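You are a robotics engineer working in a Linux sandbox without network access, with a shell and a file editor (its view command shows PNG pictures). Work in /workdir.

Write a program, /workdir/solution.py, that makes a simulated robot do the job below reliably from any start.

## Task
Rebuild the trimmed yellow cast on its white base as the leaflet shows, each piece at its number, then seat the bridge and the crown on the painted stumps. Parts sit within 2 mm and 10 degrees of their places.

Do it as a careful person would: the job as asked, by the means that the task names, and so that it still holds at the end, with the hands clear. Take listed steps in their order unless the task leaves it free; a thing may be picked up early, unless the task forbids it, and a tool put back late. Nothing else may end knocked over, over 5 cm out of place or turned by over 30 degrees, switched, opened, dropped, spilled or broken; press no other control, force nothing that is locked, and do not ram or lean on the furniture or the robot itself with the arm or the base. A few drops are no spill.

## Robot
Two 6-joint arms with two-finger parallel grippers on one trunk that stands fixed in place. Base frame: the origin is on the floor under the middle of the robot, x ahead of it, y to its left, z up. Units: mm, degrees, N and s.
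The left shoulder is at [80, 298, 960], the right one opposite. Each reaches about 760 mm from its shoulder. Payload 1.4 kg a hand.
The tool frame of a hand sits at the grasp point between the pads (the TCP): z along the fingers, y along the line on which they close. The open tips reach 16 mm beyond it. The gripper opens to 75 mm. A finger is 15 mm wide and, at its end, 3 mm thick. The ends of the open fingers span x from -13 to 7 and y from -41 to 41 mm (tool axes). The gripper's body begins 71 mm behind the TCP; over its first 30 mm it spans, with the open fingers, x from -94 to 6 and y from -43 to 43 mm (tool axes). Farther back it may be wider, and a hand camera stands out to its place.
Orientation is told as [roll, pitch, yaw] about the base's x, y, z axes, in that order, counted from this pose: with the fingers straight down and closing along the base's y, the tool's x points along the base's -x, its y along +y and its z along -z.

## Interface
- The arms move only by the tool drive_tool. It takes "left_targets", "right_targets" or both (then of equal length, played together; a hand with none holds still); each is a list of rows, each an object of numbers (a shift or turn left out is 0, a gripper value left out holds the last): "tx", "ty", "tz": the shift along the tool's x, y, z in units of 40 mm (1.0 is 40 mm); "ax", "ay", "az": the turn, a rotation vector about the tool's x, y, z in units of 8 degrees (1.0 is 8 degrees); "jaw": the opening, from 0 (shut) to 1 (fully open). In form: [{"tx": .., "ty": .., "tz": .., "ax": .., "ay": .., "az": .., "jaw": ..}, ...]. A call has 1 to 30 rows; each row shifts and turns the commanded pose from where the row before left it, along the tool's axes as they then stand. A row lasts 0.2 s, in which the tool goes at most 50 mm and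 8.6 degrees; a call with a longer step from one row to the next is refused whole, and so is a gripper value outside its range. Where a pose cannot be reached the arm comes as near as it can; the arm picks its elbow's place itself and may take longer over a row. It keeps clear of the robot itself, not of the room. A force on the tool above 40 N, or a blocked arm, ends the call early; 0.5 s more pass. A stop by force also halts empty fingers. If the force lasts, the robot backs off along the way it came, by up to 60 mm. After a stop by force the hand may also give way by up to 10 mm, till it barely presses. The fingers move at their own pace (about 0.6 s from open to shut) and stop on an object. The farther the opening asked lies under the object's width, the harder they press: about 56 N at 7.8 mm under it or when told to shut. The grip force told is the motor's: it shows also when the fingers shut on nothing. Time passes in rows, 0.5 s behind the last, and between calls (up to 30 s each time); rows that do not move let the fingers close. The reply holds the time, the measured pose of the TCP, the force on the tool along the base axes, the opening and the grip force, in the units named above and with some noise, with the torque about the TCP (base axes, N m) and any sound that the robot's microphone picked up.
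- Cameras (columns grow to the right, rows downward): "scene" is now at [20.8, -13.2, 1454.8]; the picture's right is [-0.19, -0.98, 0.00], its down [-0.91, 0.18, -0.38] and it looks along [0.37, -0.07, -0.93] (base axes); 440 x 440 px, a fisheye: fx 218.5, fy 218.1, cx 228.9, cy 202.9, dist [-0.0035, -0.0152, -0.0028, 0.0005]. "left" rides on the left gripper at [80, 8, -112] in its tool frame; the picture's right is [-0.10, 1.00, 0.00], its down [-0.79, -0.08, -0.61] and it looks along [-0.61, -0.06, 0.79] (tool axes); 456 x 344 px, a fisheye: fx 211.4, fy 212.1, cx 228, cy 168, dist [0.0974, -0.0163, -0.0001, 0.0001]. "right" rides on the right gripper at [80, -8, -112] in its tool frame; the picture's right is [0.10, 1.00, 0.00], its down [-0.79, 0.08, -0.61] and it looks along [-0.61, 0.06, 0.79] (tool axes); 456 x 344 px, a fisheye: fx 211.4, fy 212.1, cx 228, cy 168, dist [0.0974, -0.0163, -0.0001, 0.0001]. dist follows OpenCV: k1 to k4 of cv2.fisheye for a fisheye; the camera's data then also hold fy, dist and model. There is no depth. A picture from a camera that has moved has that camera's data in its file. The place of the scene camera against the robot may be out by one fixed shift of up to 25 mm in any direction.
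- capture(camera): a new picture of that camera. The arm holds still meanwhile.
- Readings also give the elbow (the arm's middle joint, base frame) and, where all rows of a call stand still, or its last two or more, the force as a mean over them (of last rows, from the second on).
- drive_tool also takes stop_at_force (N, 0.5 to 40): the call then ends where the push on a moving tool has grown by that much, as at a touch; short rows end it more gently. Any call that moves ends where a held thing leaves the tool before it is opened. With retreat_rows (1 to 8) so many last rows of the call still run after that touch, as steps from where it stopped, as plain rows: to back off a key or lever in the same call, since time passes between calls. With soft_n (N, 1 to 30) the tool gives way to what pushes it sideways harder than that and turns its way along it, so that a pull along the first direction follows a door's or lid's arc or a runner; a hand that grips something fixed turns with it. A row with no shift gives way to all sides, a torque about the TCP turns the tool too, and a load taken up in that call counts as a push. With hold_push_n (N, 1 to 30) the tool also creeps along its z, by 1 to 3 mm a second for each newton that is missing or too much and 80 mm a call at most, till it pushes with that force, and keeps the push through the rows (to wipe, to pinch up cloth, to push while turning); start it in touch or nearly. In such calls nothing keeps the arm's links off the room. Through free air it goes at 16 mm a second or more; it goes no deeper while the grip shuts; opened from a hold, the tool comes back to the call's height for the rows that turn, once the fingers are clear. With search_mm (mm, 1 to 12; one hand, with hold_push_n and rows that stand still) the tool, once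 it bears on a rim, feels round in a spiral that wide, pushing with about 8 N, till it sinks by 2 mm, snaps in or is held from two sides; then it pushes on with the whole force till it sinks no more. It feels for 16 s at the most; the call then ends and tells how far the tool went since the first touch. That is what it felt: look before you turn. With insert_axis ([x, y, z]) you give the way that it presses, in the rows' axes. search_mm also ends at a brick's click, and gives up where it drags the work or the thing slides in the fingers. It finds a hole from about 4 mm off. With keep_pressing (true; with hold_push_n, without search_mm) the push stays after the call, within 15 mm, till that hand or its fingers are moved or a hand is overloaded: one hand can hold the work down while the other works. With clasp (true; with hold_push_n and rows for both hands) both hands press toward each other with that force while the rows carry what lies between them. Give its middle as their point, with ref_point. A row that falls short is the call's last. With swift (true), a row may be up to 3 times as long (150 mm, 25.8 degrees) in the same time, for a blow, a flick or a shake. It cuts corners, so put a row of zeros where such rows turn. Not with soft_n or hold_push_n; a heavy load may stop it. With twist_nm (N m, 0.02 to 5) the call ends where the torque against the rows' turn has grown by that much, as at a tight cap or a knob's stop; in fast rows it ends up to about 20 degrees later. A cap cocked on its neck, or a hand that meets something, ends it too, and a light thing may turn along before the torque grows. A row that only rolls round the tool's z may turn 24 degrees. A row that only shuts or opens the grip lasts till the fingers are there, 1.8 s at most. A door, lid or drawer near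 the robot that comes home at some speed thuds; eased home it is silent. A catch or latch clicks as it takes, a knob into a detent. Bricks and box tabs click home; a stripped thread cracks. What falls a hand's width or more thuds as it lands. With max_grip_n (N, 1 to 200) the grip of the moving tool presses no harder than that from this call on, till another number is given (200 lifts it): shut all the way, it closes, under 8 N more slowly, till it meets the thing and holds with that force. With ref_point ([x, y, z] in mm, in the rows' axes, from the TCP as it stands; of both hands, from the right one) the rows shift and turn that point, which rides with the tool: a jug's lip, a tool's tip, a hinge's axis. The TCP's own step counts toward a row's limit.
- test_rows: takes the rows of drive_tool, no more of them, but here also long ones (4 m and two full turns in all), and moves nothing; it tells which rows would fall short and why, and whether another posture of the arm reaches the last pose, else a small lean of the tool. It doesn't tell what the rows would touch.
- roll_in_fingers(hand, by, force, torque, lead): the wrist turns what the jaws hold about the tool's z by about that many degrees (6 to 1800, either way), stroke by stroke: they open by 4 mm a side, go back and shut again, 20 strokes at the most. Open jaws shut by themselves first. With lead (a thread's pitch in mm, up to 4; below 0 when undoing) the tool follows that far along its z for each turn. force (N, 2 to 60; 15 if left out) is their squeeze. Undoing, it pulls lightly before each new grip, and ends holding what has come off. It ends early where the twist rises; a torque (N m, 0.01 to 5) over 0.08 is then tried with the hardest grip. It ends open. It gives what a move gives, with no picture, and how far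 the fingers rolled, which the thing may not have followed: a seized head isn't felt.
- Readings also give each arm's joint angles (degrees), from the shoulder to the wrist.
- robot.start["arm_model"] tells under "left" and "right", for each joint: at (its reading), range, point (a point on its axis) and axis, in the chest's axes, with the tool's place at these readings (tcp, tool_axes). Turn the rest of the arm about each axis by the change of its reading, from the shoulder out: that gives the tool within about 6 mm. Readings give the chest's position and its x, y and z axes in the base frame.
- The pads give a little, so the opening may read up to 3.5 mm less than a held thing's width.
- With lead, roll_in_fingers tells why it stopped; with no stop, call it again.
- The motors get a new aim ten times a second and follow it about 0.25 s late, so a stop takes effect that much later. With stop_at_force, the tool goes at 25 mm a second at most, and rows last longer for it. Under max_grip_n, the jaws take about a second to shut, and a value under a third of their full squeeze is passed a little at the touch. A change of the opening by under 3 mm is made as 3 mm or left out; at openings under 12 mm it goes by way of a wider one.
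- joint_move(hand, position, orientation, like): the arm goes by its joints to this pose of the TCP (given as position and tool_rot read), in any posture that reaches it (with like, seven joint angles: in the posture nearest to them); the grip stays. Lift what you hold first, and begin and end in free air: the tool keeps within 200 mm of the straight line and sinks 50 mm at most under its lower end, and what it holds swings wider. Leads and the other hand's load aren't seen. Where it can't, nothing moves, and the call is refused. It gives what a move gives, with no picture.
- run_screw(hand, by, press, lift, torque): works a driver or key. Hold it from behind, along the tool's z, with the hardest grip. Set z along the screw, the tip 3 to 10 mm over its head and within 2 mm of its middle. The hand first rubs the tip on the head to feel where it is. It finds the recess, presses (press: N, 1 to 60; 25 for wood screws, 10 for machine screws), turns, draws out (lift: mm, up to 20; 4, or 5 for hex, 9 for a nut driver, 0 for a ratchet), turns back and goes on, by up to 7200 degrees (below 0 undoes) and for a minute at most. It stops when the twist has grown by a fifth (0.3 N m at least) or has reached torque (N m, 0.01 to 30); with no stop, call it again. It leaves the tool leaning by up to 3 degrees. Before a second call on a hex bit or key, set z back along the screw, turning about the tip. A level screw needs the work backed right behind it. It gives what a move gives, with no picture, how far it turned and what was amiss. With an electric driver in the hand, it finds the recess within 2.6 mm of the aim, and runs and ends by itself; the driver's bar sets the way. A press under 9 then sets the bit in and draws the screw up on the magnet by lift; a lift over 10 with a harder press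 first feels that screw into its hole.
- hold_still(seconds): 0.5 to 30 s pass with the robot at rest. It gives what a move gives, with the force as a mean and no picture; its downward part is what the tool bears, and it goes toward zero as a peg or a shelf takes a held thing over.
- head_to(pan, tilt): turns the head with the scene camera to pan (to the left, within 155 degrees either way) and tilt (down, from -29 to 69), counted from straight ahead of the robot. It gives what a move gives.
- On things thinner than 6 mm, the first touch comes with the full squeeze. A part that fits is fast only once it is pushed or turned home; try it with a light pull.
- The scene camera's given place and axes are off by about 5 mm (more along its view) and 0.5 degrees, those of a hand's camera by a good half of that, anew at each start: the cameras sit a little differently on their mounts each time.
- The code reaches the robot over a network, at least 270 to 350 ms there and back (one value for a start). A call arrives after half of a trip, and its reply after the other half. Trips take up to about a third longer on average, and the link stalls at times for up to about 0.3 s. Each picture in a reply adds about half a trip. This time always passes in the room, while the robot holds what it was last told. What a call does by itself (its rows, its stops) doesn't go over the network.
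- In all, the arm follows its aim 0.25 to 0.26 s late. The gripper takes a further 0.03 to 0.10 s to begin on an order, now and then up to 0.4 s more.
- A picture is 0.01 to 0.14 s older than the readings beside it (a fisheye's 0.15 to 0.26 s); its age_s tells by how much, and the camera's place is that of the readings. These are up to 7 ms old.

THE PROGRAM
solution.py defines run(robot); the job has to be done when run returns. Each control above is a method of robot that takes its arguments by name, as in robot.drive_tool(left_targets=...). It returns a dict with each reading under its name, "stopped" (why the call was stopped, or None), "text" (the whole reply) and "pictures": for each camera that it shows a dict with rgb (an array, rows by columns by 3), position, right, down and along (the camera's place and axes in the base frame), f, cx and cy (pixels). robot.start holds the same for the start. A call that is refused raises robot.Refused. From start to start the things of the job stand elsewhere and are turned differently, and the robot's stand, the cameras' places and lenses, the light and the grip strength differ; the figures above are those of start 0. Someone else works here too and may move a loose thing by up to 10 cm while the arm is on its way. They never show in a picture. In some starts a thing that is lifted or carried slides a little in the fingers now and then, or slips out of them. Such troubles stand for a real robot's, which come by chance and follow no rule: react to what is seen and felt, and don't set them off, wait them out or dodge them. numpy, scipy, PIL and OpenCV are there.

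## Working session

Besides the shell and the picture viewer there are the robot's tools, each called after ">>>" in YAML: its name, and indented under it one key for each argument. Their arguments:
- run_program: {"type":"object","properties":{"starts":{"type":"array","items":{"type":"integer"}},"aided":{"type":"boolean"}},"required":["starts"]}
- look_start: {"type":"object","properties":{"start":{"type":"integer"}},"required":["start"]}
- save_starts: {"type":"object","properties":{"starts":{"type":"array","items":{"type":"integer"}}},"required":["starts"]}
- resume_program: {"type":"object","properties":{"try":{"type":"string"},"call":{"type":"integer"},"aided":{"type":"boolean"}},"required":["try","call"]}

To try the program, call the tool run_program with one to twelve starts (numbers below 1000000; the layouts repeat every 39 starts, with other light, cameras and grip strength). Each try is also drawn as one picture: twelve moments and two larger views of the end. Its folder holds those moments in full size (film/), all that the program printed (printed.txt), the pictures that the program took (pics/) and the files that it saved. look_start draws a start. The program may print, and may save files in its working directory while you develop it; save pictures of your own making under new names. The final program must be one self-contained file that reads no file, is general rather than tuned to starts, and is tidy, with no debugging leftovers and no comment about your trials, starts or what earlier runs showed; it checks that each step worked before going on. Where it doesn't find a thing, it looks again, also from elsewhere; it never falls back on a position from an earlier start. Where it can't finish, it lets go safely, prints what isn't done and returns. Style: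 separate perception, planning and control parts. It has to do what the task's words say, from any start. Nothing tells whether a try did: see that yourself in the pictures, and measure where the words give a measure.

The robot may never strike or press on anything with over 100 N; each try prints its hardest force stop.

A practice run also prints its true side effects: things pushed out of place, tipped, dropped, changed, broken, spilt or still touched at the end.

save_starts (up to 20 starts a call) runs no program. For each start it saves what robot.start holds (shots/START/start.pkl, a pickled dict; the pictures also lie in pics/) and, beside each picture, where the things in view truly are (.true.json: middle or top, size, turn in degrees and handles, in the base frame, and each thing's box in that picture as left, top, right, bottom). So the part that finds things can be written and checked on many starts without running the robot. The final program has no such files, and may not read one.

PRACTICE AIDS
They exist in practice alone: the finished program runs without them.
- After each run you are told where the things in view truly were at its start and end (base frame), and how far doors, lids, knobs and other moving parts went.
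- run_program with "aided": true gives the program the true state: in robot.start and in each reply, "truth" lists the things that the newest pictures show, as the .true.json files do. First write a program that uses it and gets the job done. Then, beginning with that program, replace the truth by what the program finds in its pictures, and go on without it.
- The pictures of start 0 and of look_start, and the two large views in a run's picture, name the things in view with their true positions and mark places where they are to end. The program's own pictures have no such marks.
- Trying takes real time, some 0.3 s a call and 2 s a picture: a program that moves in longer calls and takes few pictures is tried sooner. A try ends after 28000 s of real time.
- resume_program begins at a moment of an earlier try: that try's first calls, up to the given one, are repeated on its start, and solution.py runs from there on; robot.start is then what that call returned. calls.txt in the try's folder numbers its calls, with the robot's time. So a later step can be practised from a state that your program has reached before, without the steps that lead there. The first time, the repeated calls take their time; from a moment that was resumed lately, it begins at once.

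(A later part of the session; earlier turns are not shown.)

View /workdir/dev/a.png

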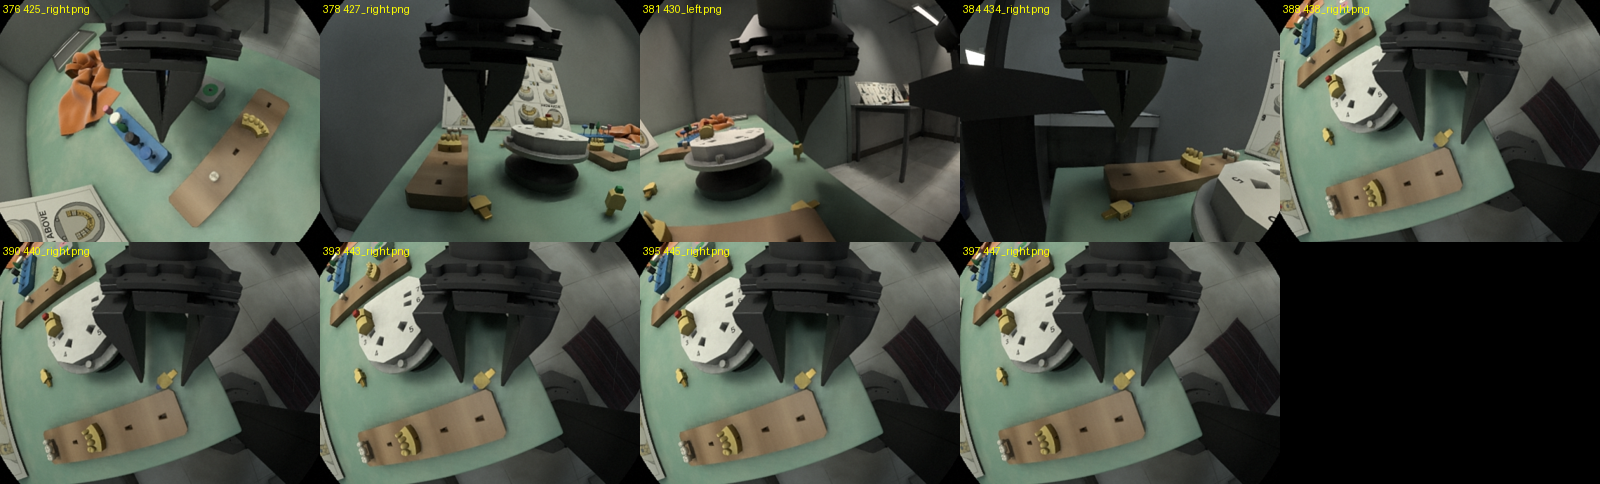

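```bash
cd /workdir; ls src; cat src/50_room.py
```

```text
00_geometry.py
10_kinematics.py
20_models.py
30_tracking.py
35_finding.py
40_calibration.py
45_survey.py
47_following.py
50_room.py
55_routes.py
57_grips.py
60_arm.py
70_job.py
75_handling.py
80_run.py


# ======================================================================================
# Planning: what stands in the way.
# ======================================================================================

def box_surface(low, high, spacing):
    """Points all over the faces of a box."""
    axes = [np.linspace(a, b, max(2, int(np.ceil((b - a) / spacing)) + 1)) for a, b in zip(low, high)]
    points = np.array(list(itertools.product(*axes)))
    return points[(np.isclose(points, low) | np.isclose(points, high)).any(1)]


HAND_BODY = np.vstack([box_surface((-94, -45, -88), (6, 45, -71), 18), box_surface((-94, -60, -130), (6, 60, -101), 30),
                       box_surface((-84, -40, -270), (-4, 40, -160), 45),
                       box_surface((62, -24, -132), (100, 24, -94), 16), box_surface((20, -12, -150), (50, 12, -125), 30)])
HAND_CORNERS = HAND_BODY[ConvexHull(HAND_BODY).vertices]


def finger_points(opening):
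    """Points on the fingers, close together near the tips."""
    z = np.array([16, 13, 10, 6, 1, -5, -12, -21, -32, -45, -58.0])
    cuts = np.array(FINGER_CUTS)[::-1]
    back, inner, outer = (np.interp(z, cuts[:, 0], cuts[:, k]) for k in (1, 2, 3))
    x = np.linspace(back, FINGER_FRONT + 0.5, 6)
    return np.vstack([np.stack(np.broadcast_arrays(x, side * (opening / 2 + y), z), -1).reshape(-1, 3)
                      for side in (-1, 1) for y in (inner, outer)])


def carried(poses, points):
    """Points of the tool at each of a stack of tool poses."""
    return points @ np.swapaxes(poses[..., :3, :3], -1, -2) + poses[..., None, :3, 3]


class Room:
    """The bench, the leaflet with the wall behind it, the base, the parts, the other clutter and the robot's trunk."""

    def __init__(self):
        self.leaflet, self.leaflet_doubt = None, 40.0
        self.base = None
        self.loose, self.last_seen = {}, {}
        self.seated = []
        self.survey = Survey()
        self.heights = self.wide_heights = np.full(GRID.shape[:2], CLUTTER)
        self.open_bench = np.zeros(GRID.shape[:2], bool)

    def lose(self, part, pose):
        """Notes that a part is no longer known to lie anywhere, and the pose that it last had."""
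        self.loose.pop(part, None)
        self.last_seen[part] = pose

    def map_heights(self, unknown=()):
        """Takes over the survey's heights, less the known parts; the unknown spots count as tall."""
        heights, racks = self.survey.heights(), self.survey.racks()
        self.open_bench = self.survey.bench()
        for find in self.loose.values():
            outline = cv2.convexHull(np.c_[cell_of(apply(find.pose, find.part.hull))][:, ::-1].astype(np.int32))
            under = cv2.dilate(cv2.fillConvexPoly(np.zeros(heights.shape, np.uint8), outline, 1), disc(2)) > 0
            self.survey.cleared[under] = np.where(racks[under] | find.racked, RACK_TOP, 0)
        heights = np.minimum(heights, self.survey.cleared)
        self.open_bench |= self.survey.cleared == 0
        for spot in unknown:
            under = np.linalg.norm(GRID[..., :2] - spot[:2], axis=2) < 20
            heights[under] = np.maximum(heights[under], 36)
            self.open_bench &= ~under
        heights[self.from_rim(GRID) < 4] = 0
        heights[self.from_leaflet(GRID + [0, 0, 10]) + self.leaflet_doubt < 3] = 0
        heights = ndimage.grey_opening(np.float32(heights), 2)
        self.heights, self.wide_heights = cv2.dilate(heights, disc(1)), cv2.dilate(heights, disc(5))

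    def bodies(self, ignore=None):
        """The shapes and poses of the parts, but for one."""
        return ([(find.part.shape, find.pose) for find in self.loose.values() if find.part is not ignore]
                + [(part.shape, self.base @ part.seat) for part in self.seated if part is not ignore])

    def from_leaflet(self, points):
        x, y, z = np.moveaxis(apply(inverse(self.leaflet), points), -1, 0)
        slope = np.radians(LEAFLET_LEAN)
        face = (z - 7.5) * np.sin(slope) - y * np.cos(slope)
        board = np.maximum.reduce([np.abs(x) - LEAFLET_WIDTH / 2, face, -y - 3, z - 7.5 - LEAFLET_LENGTH * np.cos(slope)])
        return np.minimum(board, LEAFLET_DEPTH - 20 - y) - self.leaflet_doubt

    def from_rim(self, points):
        """How far points are outside the base, as seen from above."""
        return np.linalg.norm(points[..., :2] - self.base[:2, 3], axis=-1) - 51

    def from_base(self, points):
        """The base's table overhangs its foot."""
        outside, z = self.from_rim(points), points[..., 2] - self.base[2, 3]
        return np.maximum(z, np.minimum(outside + 7, np.maximum(outside, -20 - z)))

    @staticmethod
    def from_trunk(points):
        return np.maximum(points[..., 0] - 165, points[..., 2] - 920)

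    def distances(self, points, ignore=None, wide=False):
        """About how far each point is from everything but the ignored part."""
        heights = self.wide_heights if wide else self.heights
        distance = np.minimum.reduce([points[..., 2] - BENCH - heights[cell_of(points)],
                                      self.from_leaflet(points), self.from_base(points), self.from_trunk(points)])
        low = points[..., 2] < BENCH + BASE_HEIGHT + 45
        points, nearest = points[low], distance[low]
        for shape, pose in self.bodies(ignore):
            near = ((points - pose[:3, 3]) ** 2).sum(-1) < 48 ** 2
            if near.any():
                nearest[near] = np.minimum(nearest[near], shape.distance(apply(inverse(pose), points[near])))
        distance[low] = nearest
        return distance

    def hidden(self, point, eyes, ignore=None, near=16):
        """How deep things may reach into the lines of sight from some eyes to a point, but for those near it."""
        points = point + np.multiply.outer(np.arange(near, 100, 6.0), unit(eyes - point))
        return np.clip(-self.distances(points, ignore).min(0), 0, 15)

    def clearance(self, poses, opening, ignore=None, load=None):
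        """For tool poses: the room left to the hand's body, and to its fingers and their load."""
        fingers = finger_points(opening) if load is None else np.vstack([finger_points(opening), load])
        return [self.distances(carried(poses, points), ignore, wide).min(-1) for points, wide in ((HAND_BODY, True), (fingers, False))]
```

```bash
cd /workdir; cat src/70_job.py
```

```text
# ======================================================================================
# Control: getting to know the bench.
# ======================================================================================

class Workplace:
    """The two arms and what is known of the bench. One arm works while the other is parked."""

    READY = np.array([0.0, -12, 112, 72, 90, 0])
    PARKED = np.array([0.0, -38, 91, 42, 90, 0])

    def __init__(self, robot):
        self.robot = robot
        self.arms = [Arm(robot, hand) for hand in ("left", "right")]
        self.room = Room()
        self.active = None
        self.missed = None

    def travel(self, arm, goal, load=None):
        if self.active not in (None, arm):
            self.park(self.active)
        self.active = arm
        opening = arm.jaw * FULL_OPENING if load is None else arm.opening
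        waypoints = route(arm.calibration, self.room, arm.joints, goal, opening, load)
        if waypoints is None:
            legs = [route(arm.calibration, self.room, *ends, opening, load) for ends in ((arm.joints, self.READY), (self.READY, goal))]
            note(kind='noway',state=pickle.dumps((arm.calibration,self.room,arm.joints,goal,opening,load))) if len([e for e in LOG if e['kind']=='noway'])<2 else 0; say('via ready') #DEV
            if any(leg is None for leg in legs):
                raise Trouble("no clear way for the %s arm" % arm.hand)
            waypoints = np.vstack(legs)
        arm.glide(waypoints, 42 if load is None else 24, rest=2)

    def park(self, arm):
        self.travel(arm, self.PARKED)
        self.active = None

    def view(self, arm, ignore=None, steadiness=(1e-3, 1e-3)):
        """Takes a picture with a hand's camera; the fingers and the loose parts, but for one, may hide things in it."""
        picture = arm.look()
        parts = [(part.shape, find.pose) for part, find in self.room.loose.items() if part is not ignore]
        return View(picture, picture.camera, [(fingers(arm.opening), arm.tool)] + parts, information(*steadiness))

    def with_cast(self, view):
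        """That view, with the base and what sits on it as one more body that hides things."""
        return in_frame(view, np.eye(4), [(cast_shape(tuple(self.room.seated)), self.room.base)])

    def overview(self):
        """Parks the arms, and finds the base and the leaflet roughly with the head's camera."""
        for arm in self.arms:
            arm.reset_command()
            arm.glide(self.PARKED)
        bench = (500, 0), (300, 400)
        for pan, tilt in ((0, 58), (20, 50), (-20, 66)):
            self.robot.head_to(pan=pan, tilt=tilt)
            picture = neutral(Picture(self.robot.capture(camera="scene")["pictures"]["scene"]), *bench)
            centre, plainness = find_white_disc(picture, *bench)
            if plainness >= PLAIN_DISC:
                self.room.base = shift(*centre[:2], BENCH + BASE_HEIGHT)
                self.room.leaflet = find_leaflet([picture], centre, 300, (-90, 90))
            if self.room.leaflet is not None:
                return
        raise Trouble("the base or the leaflet is not to be seen")

    def calibrate(self):
        """Shows each arm the base, and its own fingers, until their places are known."""
        sightings, pictures = [], []
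        for arm in self.arms:
            tried, own, gains = [], [], []
            for _ in range(14):
                seen = sum(s.calibration is arm.calibration for s in sightings)
                arm.jaw = 0.0 if seen > 1 and arm.calibration.fingers else 1.0
                tried.append(calibration_posture(arm.calibration, self.room, arm.jaw * FULL_OPENING, tried, seen > 1))
                self.travel(arm, tried[-1])
                own.append(arm.look())
                if arm.jaw:
                    sight_fingers(arm.calibration, own)
                own[-1].camera = arm.calibration.camera(arm.joints)
                near = self.room.base[:3, 3], 25 if seen else 60
                picture = own[-1].balanced(np.median(gains, 0)) if gains else neutral(own[-1], *near)
                view = View(picture, picture.camera, [(fingers(arm.opening), arm.tool)])
                fit = find_base(view, *near)
                if fit is None:
                    continue
                gains.append(white_gains(own[-1], fit.pose))
                sightings.append(Sighting(arm.calibration, view, fit))
                base, misfit = calibrate(sightings)
                self.room.leaflet = shift(*(base - self.room.base)[:3, 3]) @ self.room.leaflet
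                self.room.base = base
                if sum(s.calibration is arm.calibration for s, m in zip(sightings, misfit) if m < 9) >= 7:
                    break
            else:
                raise Trouble("the %s camera does not see the base well" % arm.hand)
            arm.calibration.white *= np.median(gains, 0)
            pictures += [(arm, picture.balanced(np.median(gains, 0))) for picture in own]
            for owner, picture in pictures:
                picture.camera = owner.calibration.camera(picture.joints)
            leaflet = find_leaflet([p for _, p in pictures], self.room.leaflet[:3, 3], 60, heading(self.room.leaflet) + np.array([-8, 8]))
            if leaflet is not None:
                self.room.leaflet, self.room.leaflet_doubt = leaflet, 8.0 if arm is self.arms[-1] else 15.0
        for _, picture in pictures:
            self.room.survey.add(picture)

    def survey(self, turned=0.0):
        """Looks over the bench in front of the leaflet with both hands' cameras."""
        middle = apply(inverse(self.room.leaflet), self.room.base[:3, 3])[0]
        places = (-170, -260), (-170, -90), (0, -90), (0, -270), (190, -260), (190, -90)
        targets = [apply(self.room.leaflet, (middle + x, y, 0)) for x, y in places]
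        for arm in sorted(self.arms, key=lambda arm: arm is not self.active):
            arm.jaw = 0.0
            for target in targets:
                outward = unit((target - arm.kinematics.root) * [1, 1, 0])
                side = unit(apply(turn("z", turned), -0.45 * outward) + [0, 0, 1])
                joints, _ = posture_toward(arm.calibration, self.room, target, (200, 240, 290), lambda sides: -sides @ side, 25)
                if joints is not None:
                    self.travel(arm, joints)
                    self.room.survey.add(arm.look())

    def close_view(self, point, cost, ignore=None, steadiness=(2.5, 1.0)):
        """A near view of a point from the side that costs least, or None; cost rates unit vectors toward the camera."""
        options = [(arm, *posture_toward(arm.calibration, self.room, point, (100, 120, 145, 180), cost, 14)) for arm in self.arms]
        arm, joints, _ = min(options, key=lambda option: option[2] + 0.12 * (option[0] is not self.active))
        if joints is None:
            return None
        arm.jaw = 0.0
        self.travel(arm, joints)
        return self.view(arm, ignore, steadiness)

    def recognise(self, parts, views, point):
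        """The likely finds at a point, on whatever may bear a part there; parts known elsewhere are less likely.

        The crown looks much the same on its post and beside it, so the post comes last if the fingers have just missed it there.
        """
        survey, racks = self.room.survey, self.room.survey.racks()
        on_rack, near_rack = racks[cell_of(point)], cv2.dilate(np.uint8(racks), disc(5))[cell_of(point)]
        bearers = [(True, BENCH + RACK_TOP), (False, BENCH), (False, BENCH + RACK_TOP)] if near_rack else [(False, BENCH)]
        if near_rack and not on_rack:
            bearers[:2] = bearers[1::-1]
        if on_rack and self.missed and self.missed.racked and self.missed.part is CROWN and CROWN in parts:
            bearers.reverse()
        if point[2] > self.room.base[2, 3]:
            bearers = [(False, self.room.base[2, 3])]
        finds = []
        for racked, floor in bearers:
            along = survey.rack_heading(point) if racked else None
            yaws = range(0, 360, 12) if along is None else (along, along + 180)
            finds += [replace(find, score=find.score - 0.1 * (find.part in self.room.loose))
                      for find in identify(parts, views, point, racked, floor, yaws)
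                      if find.part is not CROWN or along is None or find.pose[:2, 0] @ turn("z", along)[:2, 0] > 0]
            if max((find.score for find in finds), default=0) > 1.0:
                break
        finds.sort(key=lambda find: -find.score)
        return [] if finds and finds[0].part is CROWN and len(views) > 1 and is_post(finds[0], views) else finds

    def examine(self, parts, point, least=SURE):
        """Looks at a spot from several sides, until it is plain which of the parts lies there and how.

        A view that belies a good find is set aside once, since something may have been in its way.
        """
        views, sides, finds = [], [], []
        while len(sides) < 4:
            faces = finds[0].unseen_faces(sides) if finds else []
            view = self.close_view(point, lambda d: np.abs(d[..., 2] - 0.65) + sum(np.maximum(d @ side - 0.4, 0) for side in sides)
                                   + (3 * np.maximum(0.7 - np.max([d @ face for face in faces], 0), 0) if faces else 0))
            if view is None:
                break
            self.room.survey.add(view.picture)
            sides.append(unit(view.camera[:3, 3] - point))
            newer = self.recognise(parts, views + [self.with_cast(view)], point)
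            note(kind='examine',views=[(np.uint8(np.clip(v.picture.rgb,0,255)),v.camera,v.picture.opening,v.others[0][1]) for v in [view]],point=point,racked=bool(newer) and newer[0].racked,finds=[(f.part.name,f.pose,f.score) for f in newer],count=len(views),parts=[p.name for p in parts]) #DEV
            if not newer or newer[0].score < least - (0.15 if views else 0.35):
                if finds and finds[0].score > SURE and len(sides) == len(views) + 1:
                    continue
                return None
            views.append(self.with_cast(view))
            finds, point = newer, newer[0].middle
            rivals = [find.score for find in finds if find.part is not finds[0].part or separation(find.pose, finds[0].pose)[1] > 40]
            plain = finds[0].score - max(rivals, default=0) > 0.08
            if len(views) > 1 and (plain if finds[0].part in PIECES else finds[0].racked or (plain and not finds[0].unseen_faces(sides))):
                break
        if not finds or finds[0].score < least:
            return None
        return replace(finds[0], sure=finds[0].score > SURE).turned_like(self.room.last_seen.get(finds[0].part))

    def survey_around(self, point, radius):
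        """Looks at the bench around a point from several sides, in place of what was known of it."""
        pictures = []
        for arm in sorted(self.arms, key=lambda arm: arm is not self.active):
            arm.jaw = 0.0
            for _ in range(3):
                sides = [unit(picture.camera[:3, 3] - point) for picture in pictures]
                joints, _ = posture_toward(arm.calibration, self.room, point, (190, 230, 270), lambda d: (
                    2 * np.abs(d[..., 2] - 0.85) + sum(6 * np.maximum(d @ side - 0.75, 0) for side in sides)), 30)
                if joints is not None and len(pictures) < 5:
                    self.travel(arm, joints)
                    pictures.append(arm.look())
        self.room.survey.forget(point, radius)
        for picture in pictures:
            self.room.survey.add(picture)

    def find_parts(self, middle=np.zeros(3), radius=np.inf, apart=14, least=SURE):
        """Within a radius: keeps the finds that the survey bears out, and examines the spots apart from them for missing parts."""
        def explains(find, material, spot, margin=14):
            reach = np.linalg.norm(apply(find.pose, find.part.hull)[:, :2] - spot[:2], axis=1).min()
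            return reach < (margin if material == find.part.material else 1.4 * margin * (material == "porcelain"))

        def within(point, border):
            return np.linalg.norm((point - middle)[:2]) < radius - border

        room = self.room
        spots = [(material, spot) for material in ("yellow", "porcelain") for spot in room.survey.spots(material)
                 if within(spot, 0) and room.from_rim(spot) > -8 and room.from_leaflet(spot) + room.leaflet_doubt > 8]
        note(kind='spots',spots=list(spots)) #DEV
        for part, find in list(room.loose.items()):
            if within(find.middle, 15) and not any(explains(find, *spot) for spot in spots if spot[0] == part.material):
                room.lose(part, find.pose)
        settled = list(room.seated)
        while spots:
            missing = [part for part in PARTS if part not in room.loose and part not in room.seated]
            spots = [spot for spot in spots if not any(explains(find, *spot, apart) for find in room.loose.values())
                     and any(part.material == spot[0] for part in missing)]
            room.map_heights([spot for _, spot in spots])
            if spots:
                material, spot = spots.pop(0)
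                parts = [part for part in PARTS if part.material == material and part not in settled]
                find = self.examine(parts if least == SURE else [part for part in parts if part in missing], spot, least)
                earlier = find and room.loose.get(find.part)
                if earlier and np.linalg.norm(earlier.middle - find.middle) > 20:
                    settled.append(find.part)
                    spots.append((material, earlier.middle))
                if find and (not earlier or find.part in settled):
                    room.loose[find.part] = find
        room.map_heights()

    def find_cast(self):
        """Finds the base anew, near where it was."""
        room = self.room
        for half, distances in ((40, (150, 190)), (130, (230, 280)), (130, (190, 240))):
            for arm in sorted(self.arms, key=lambda arm: arm is not self.active):
                joints, _ = posture_toward(arm.calibration, room, room.base[:3, 3], distances, lambda sides: -sides[..., 2], 35)
                if joints is not None:
                    self.travel(arm, joints)
                    view = self.view(arm)
                    fit = track_base(view, room.base, room.seated)
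                    fit = fit if shows_base(fit, room.seated) else find_base(view, room.base[:3, 3], half, room.seated)
                    if fit is not None:
                        room.base = shift(*fit.pose[:2, 3], BENCH + BASE_HEIGHT) @ turn("z", heading(fit.pose))
                        return
        raise Trouble("the base is not to be seen")

    def look_around(self, point):
        """Renews what is known of the bench and of the parts around a point."""
        point = np.r_[point[:2], BENCH]
        self.survey_around(point, 135)
        self.find_parts(point, 135)

    def search_base(self, part):
        """Looks for a piece that has come to lie on the base."""
        view = self.close_view(self.room.base[:3, 3], lambda d: -3 * d[..., 2]) if part in PIECES else None
        if view is not None:
            fit = follow_base(view, self.room.base, self.room.seated, 3.5)
            for spot in strays(view, fit.pose if fit.support > 0.3 else self.room.base, self.room.seated):
                find = None if part in self.room.loose else self.examine([part], spot)
                if find:
                    self.room.loose[part] = find
            self.room.map_heights()

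    def survey_anew(self, turns):
        say('survey anew') #DEV
        self.room.survey = Survey()
        self.find_cast()
        for turned in turns:
            self.survey(turned)
        self.find_parts()

    def seek(self, part):
        """Looks for a part near where it last was, close by the others, and all over the bench from other sides."""
        last = self.room.last_seen[part][:3, 3] if part in self.room.last_seen else None
        steps = [] if last is None else [lambda: self.look_around(last)]
        steps.insert(0 if last is not None and self.room.from_rim(last) < 0 else 1, lambda: self.search_base(part))
        steps.append(lambda: self.find_parts(apart=6))
        for turns in ((40, -40), (0, 80, -80)):
            steps += [functools.partial(self.survey_anew, turns), lambda: self.find_parts(apart=4, least=0.68)]
        for step in steps:
            step()
            if part in self.room.loose:
                return self.room.loose[part]
        raise Hopeless("the %s is not to be found" % part.name)
```

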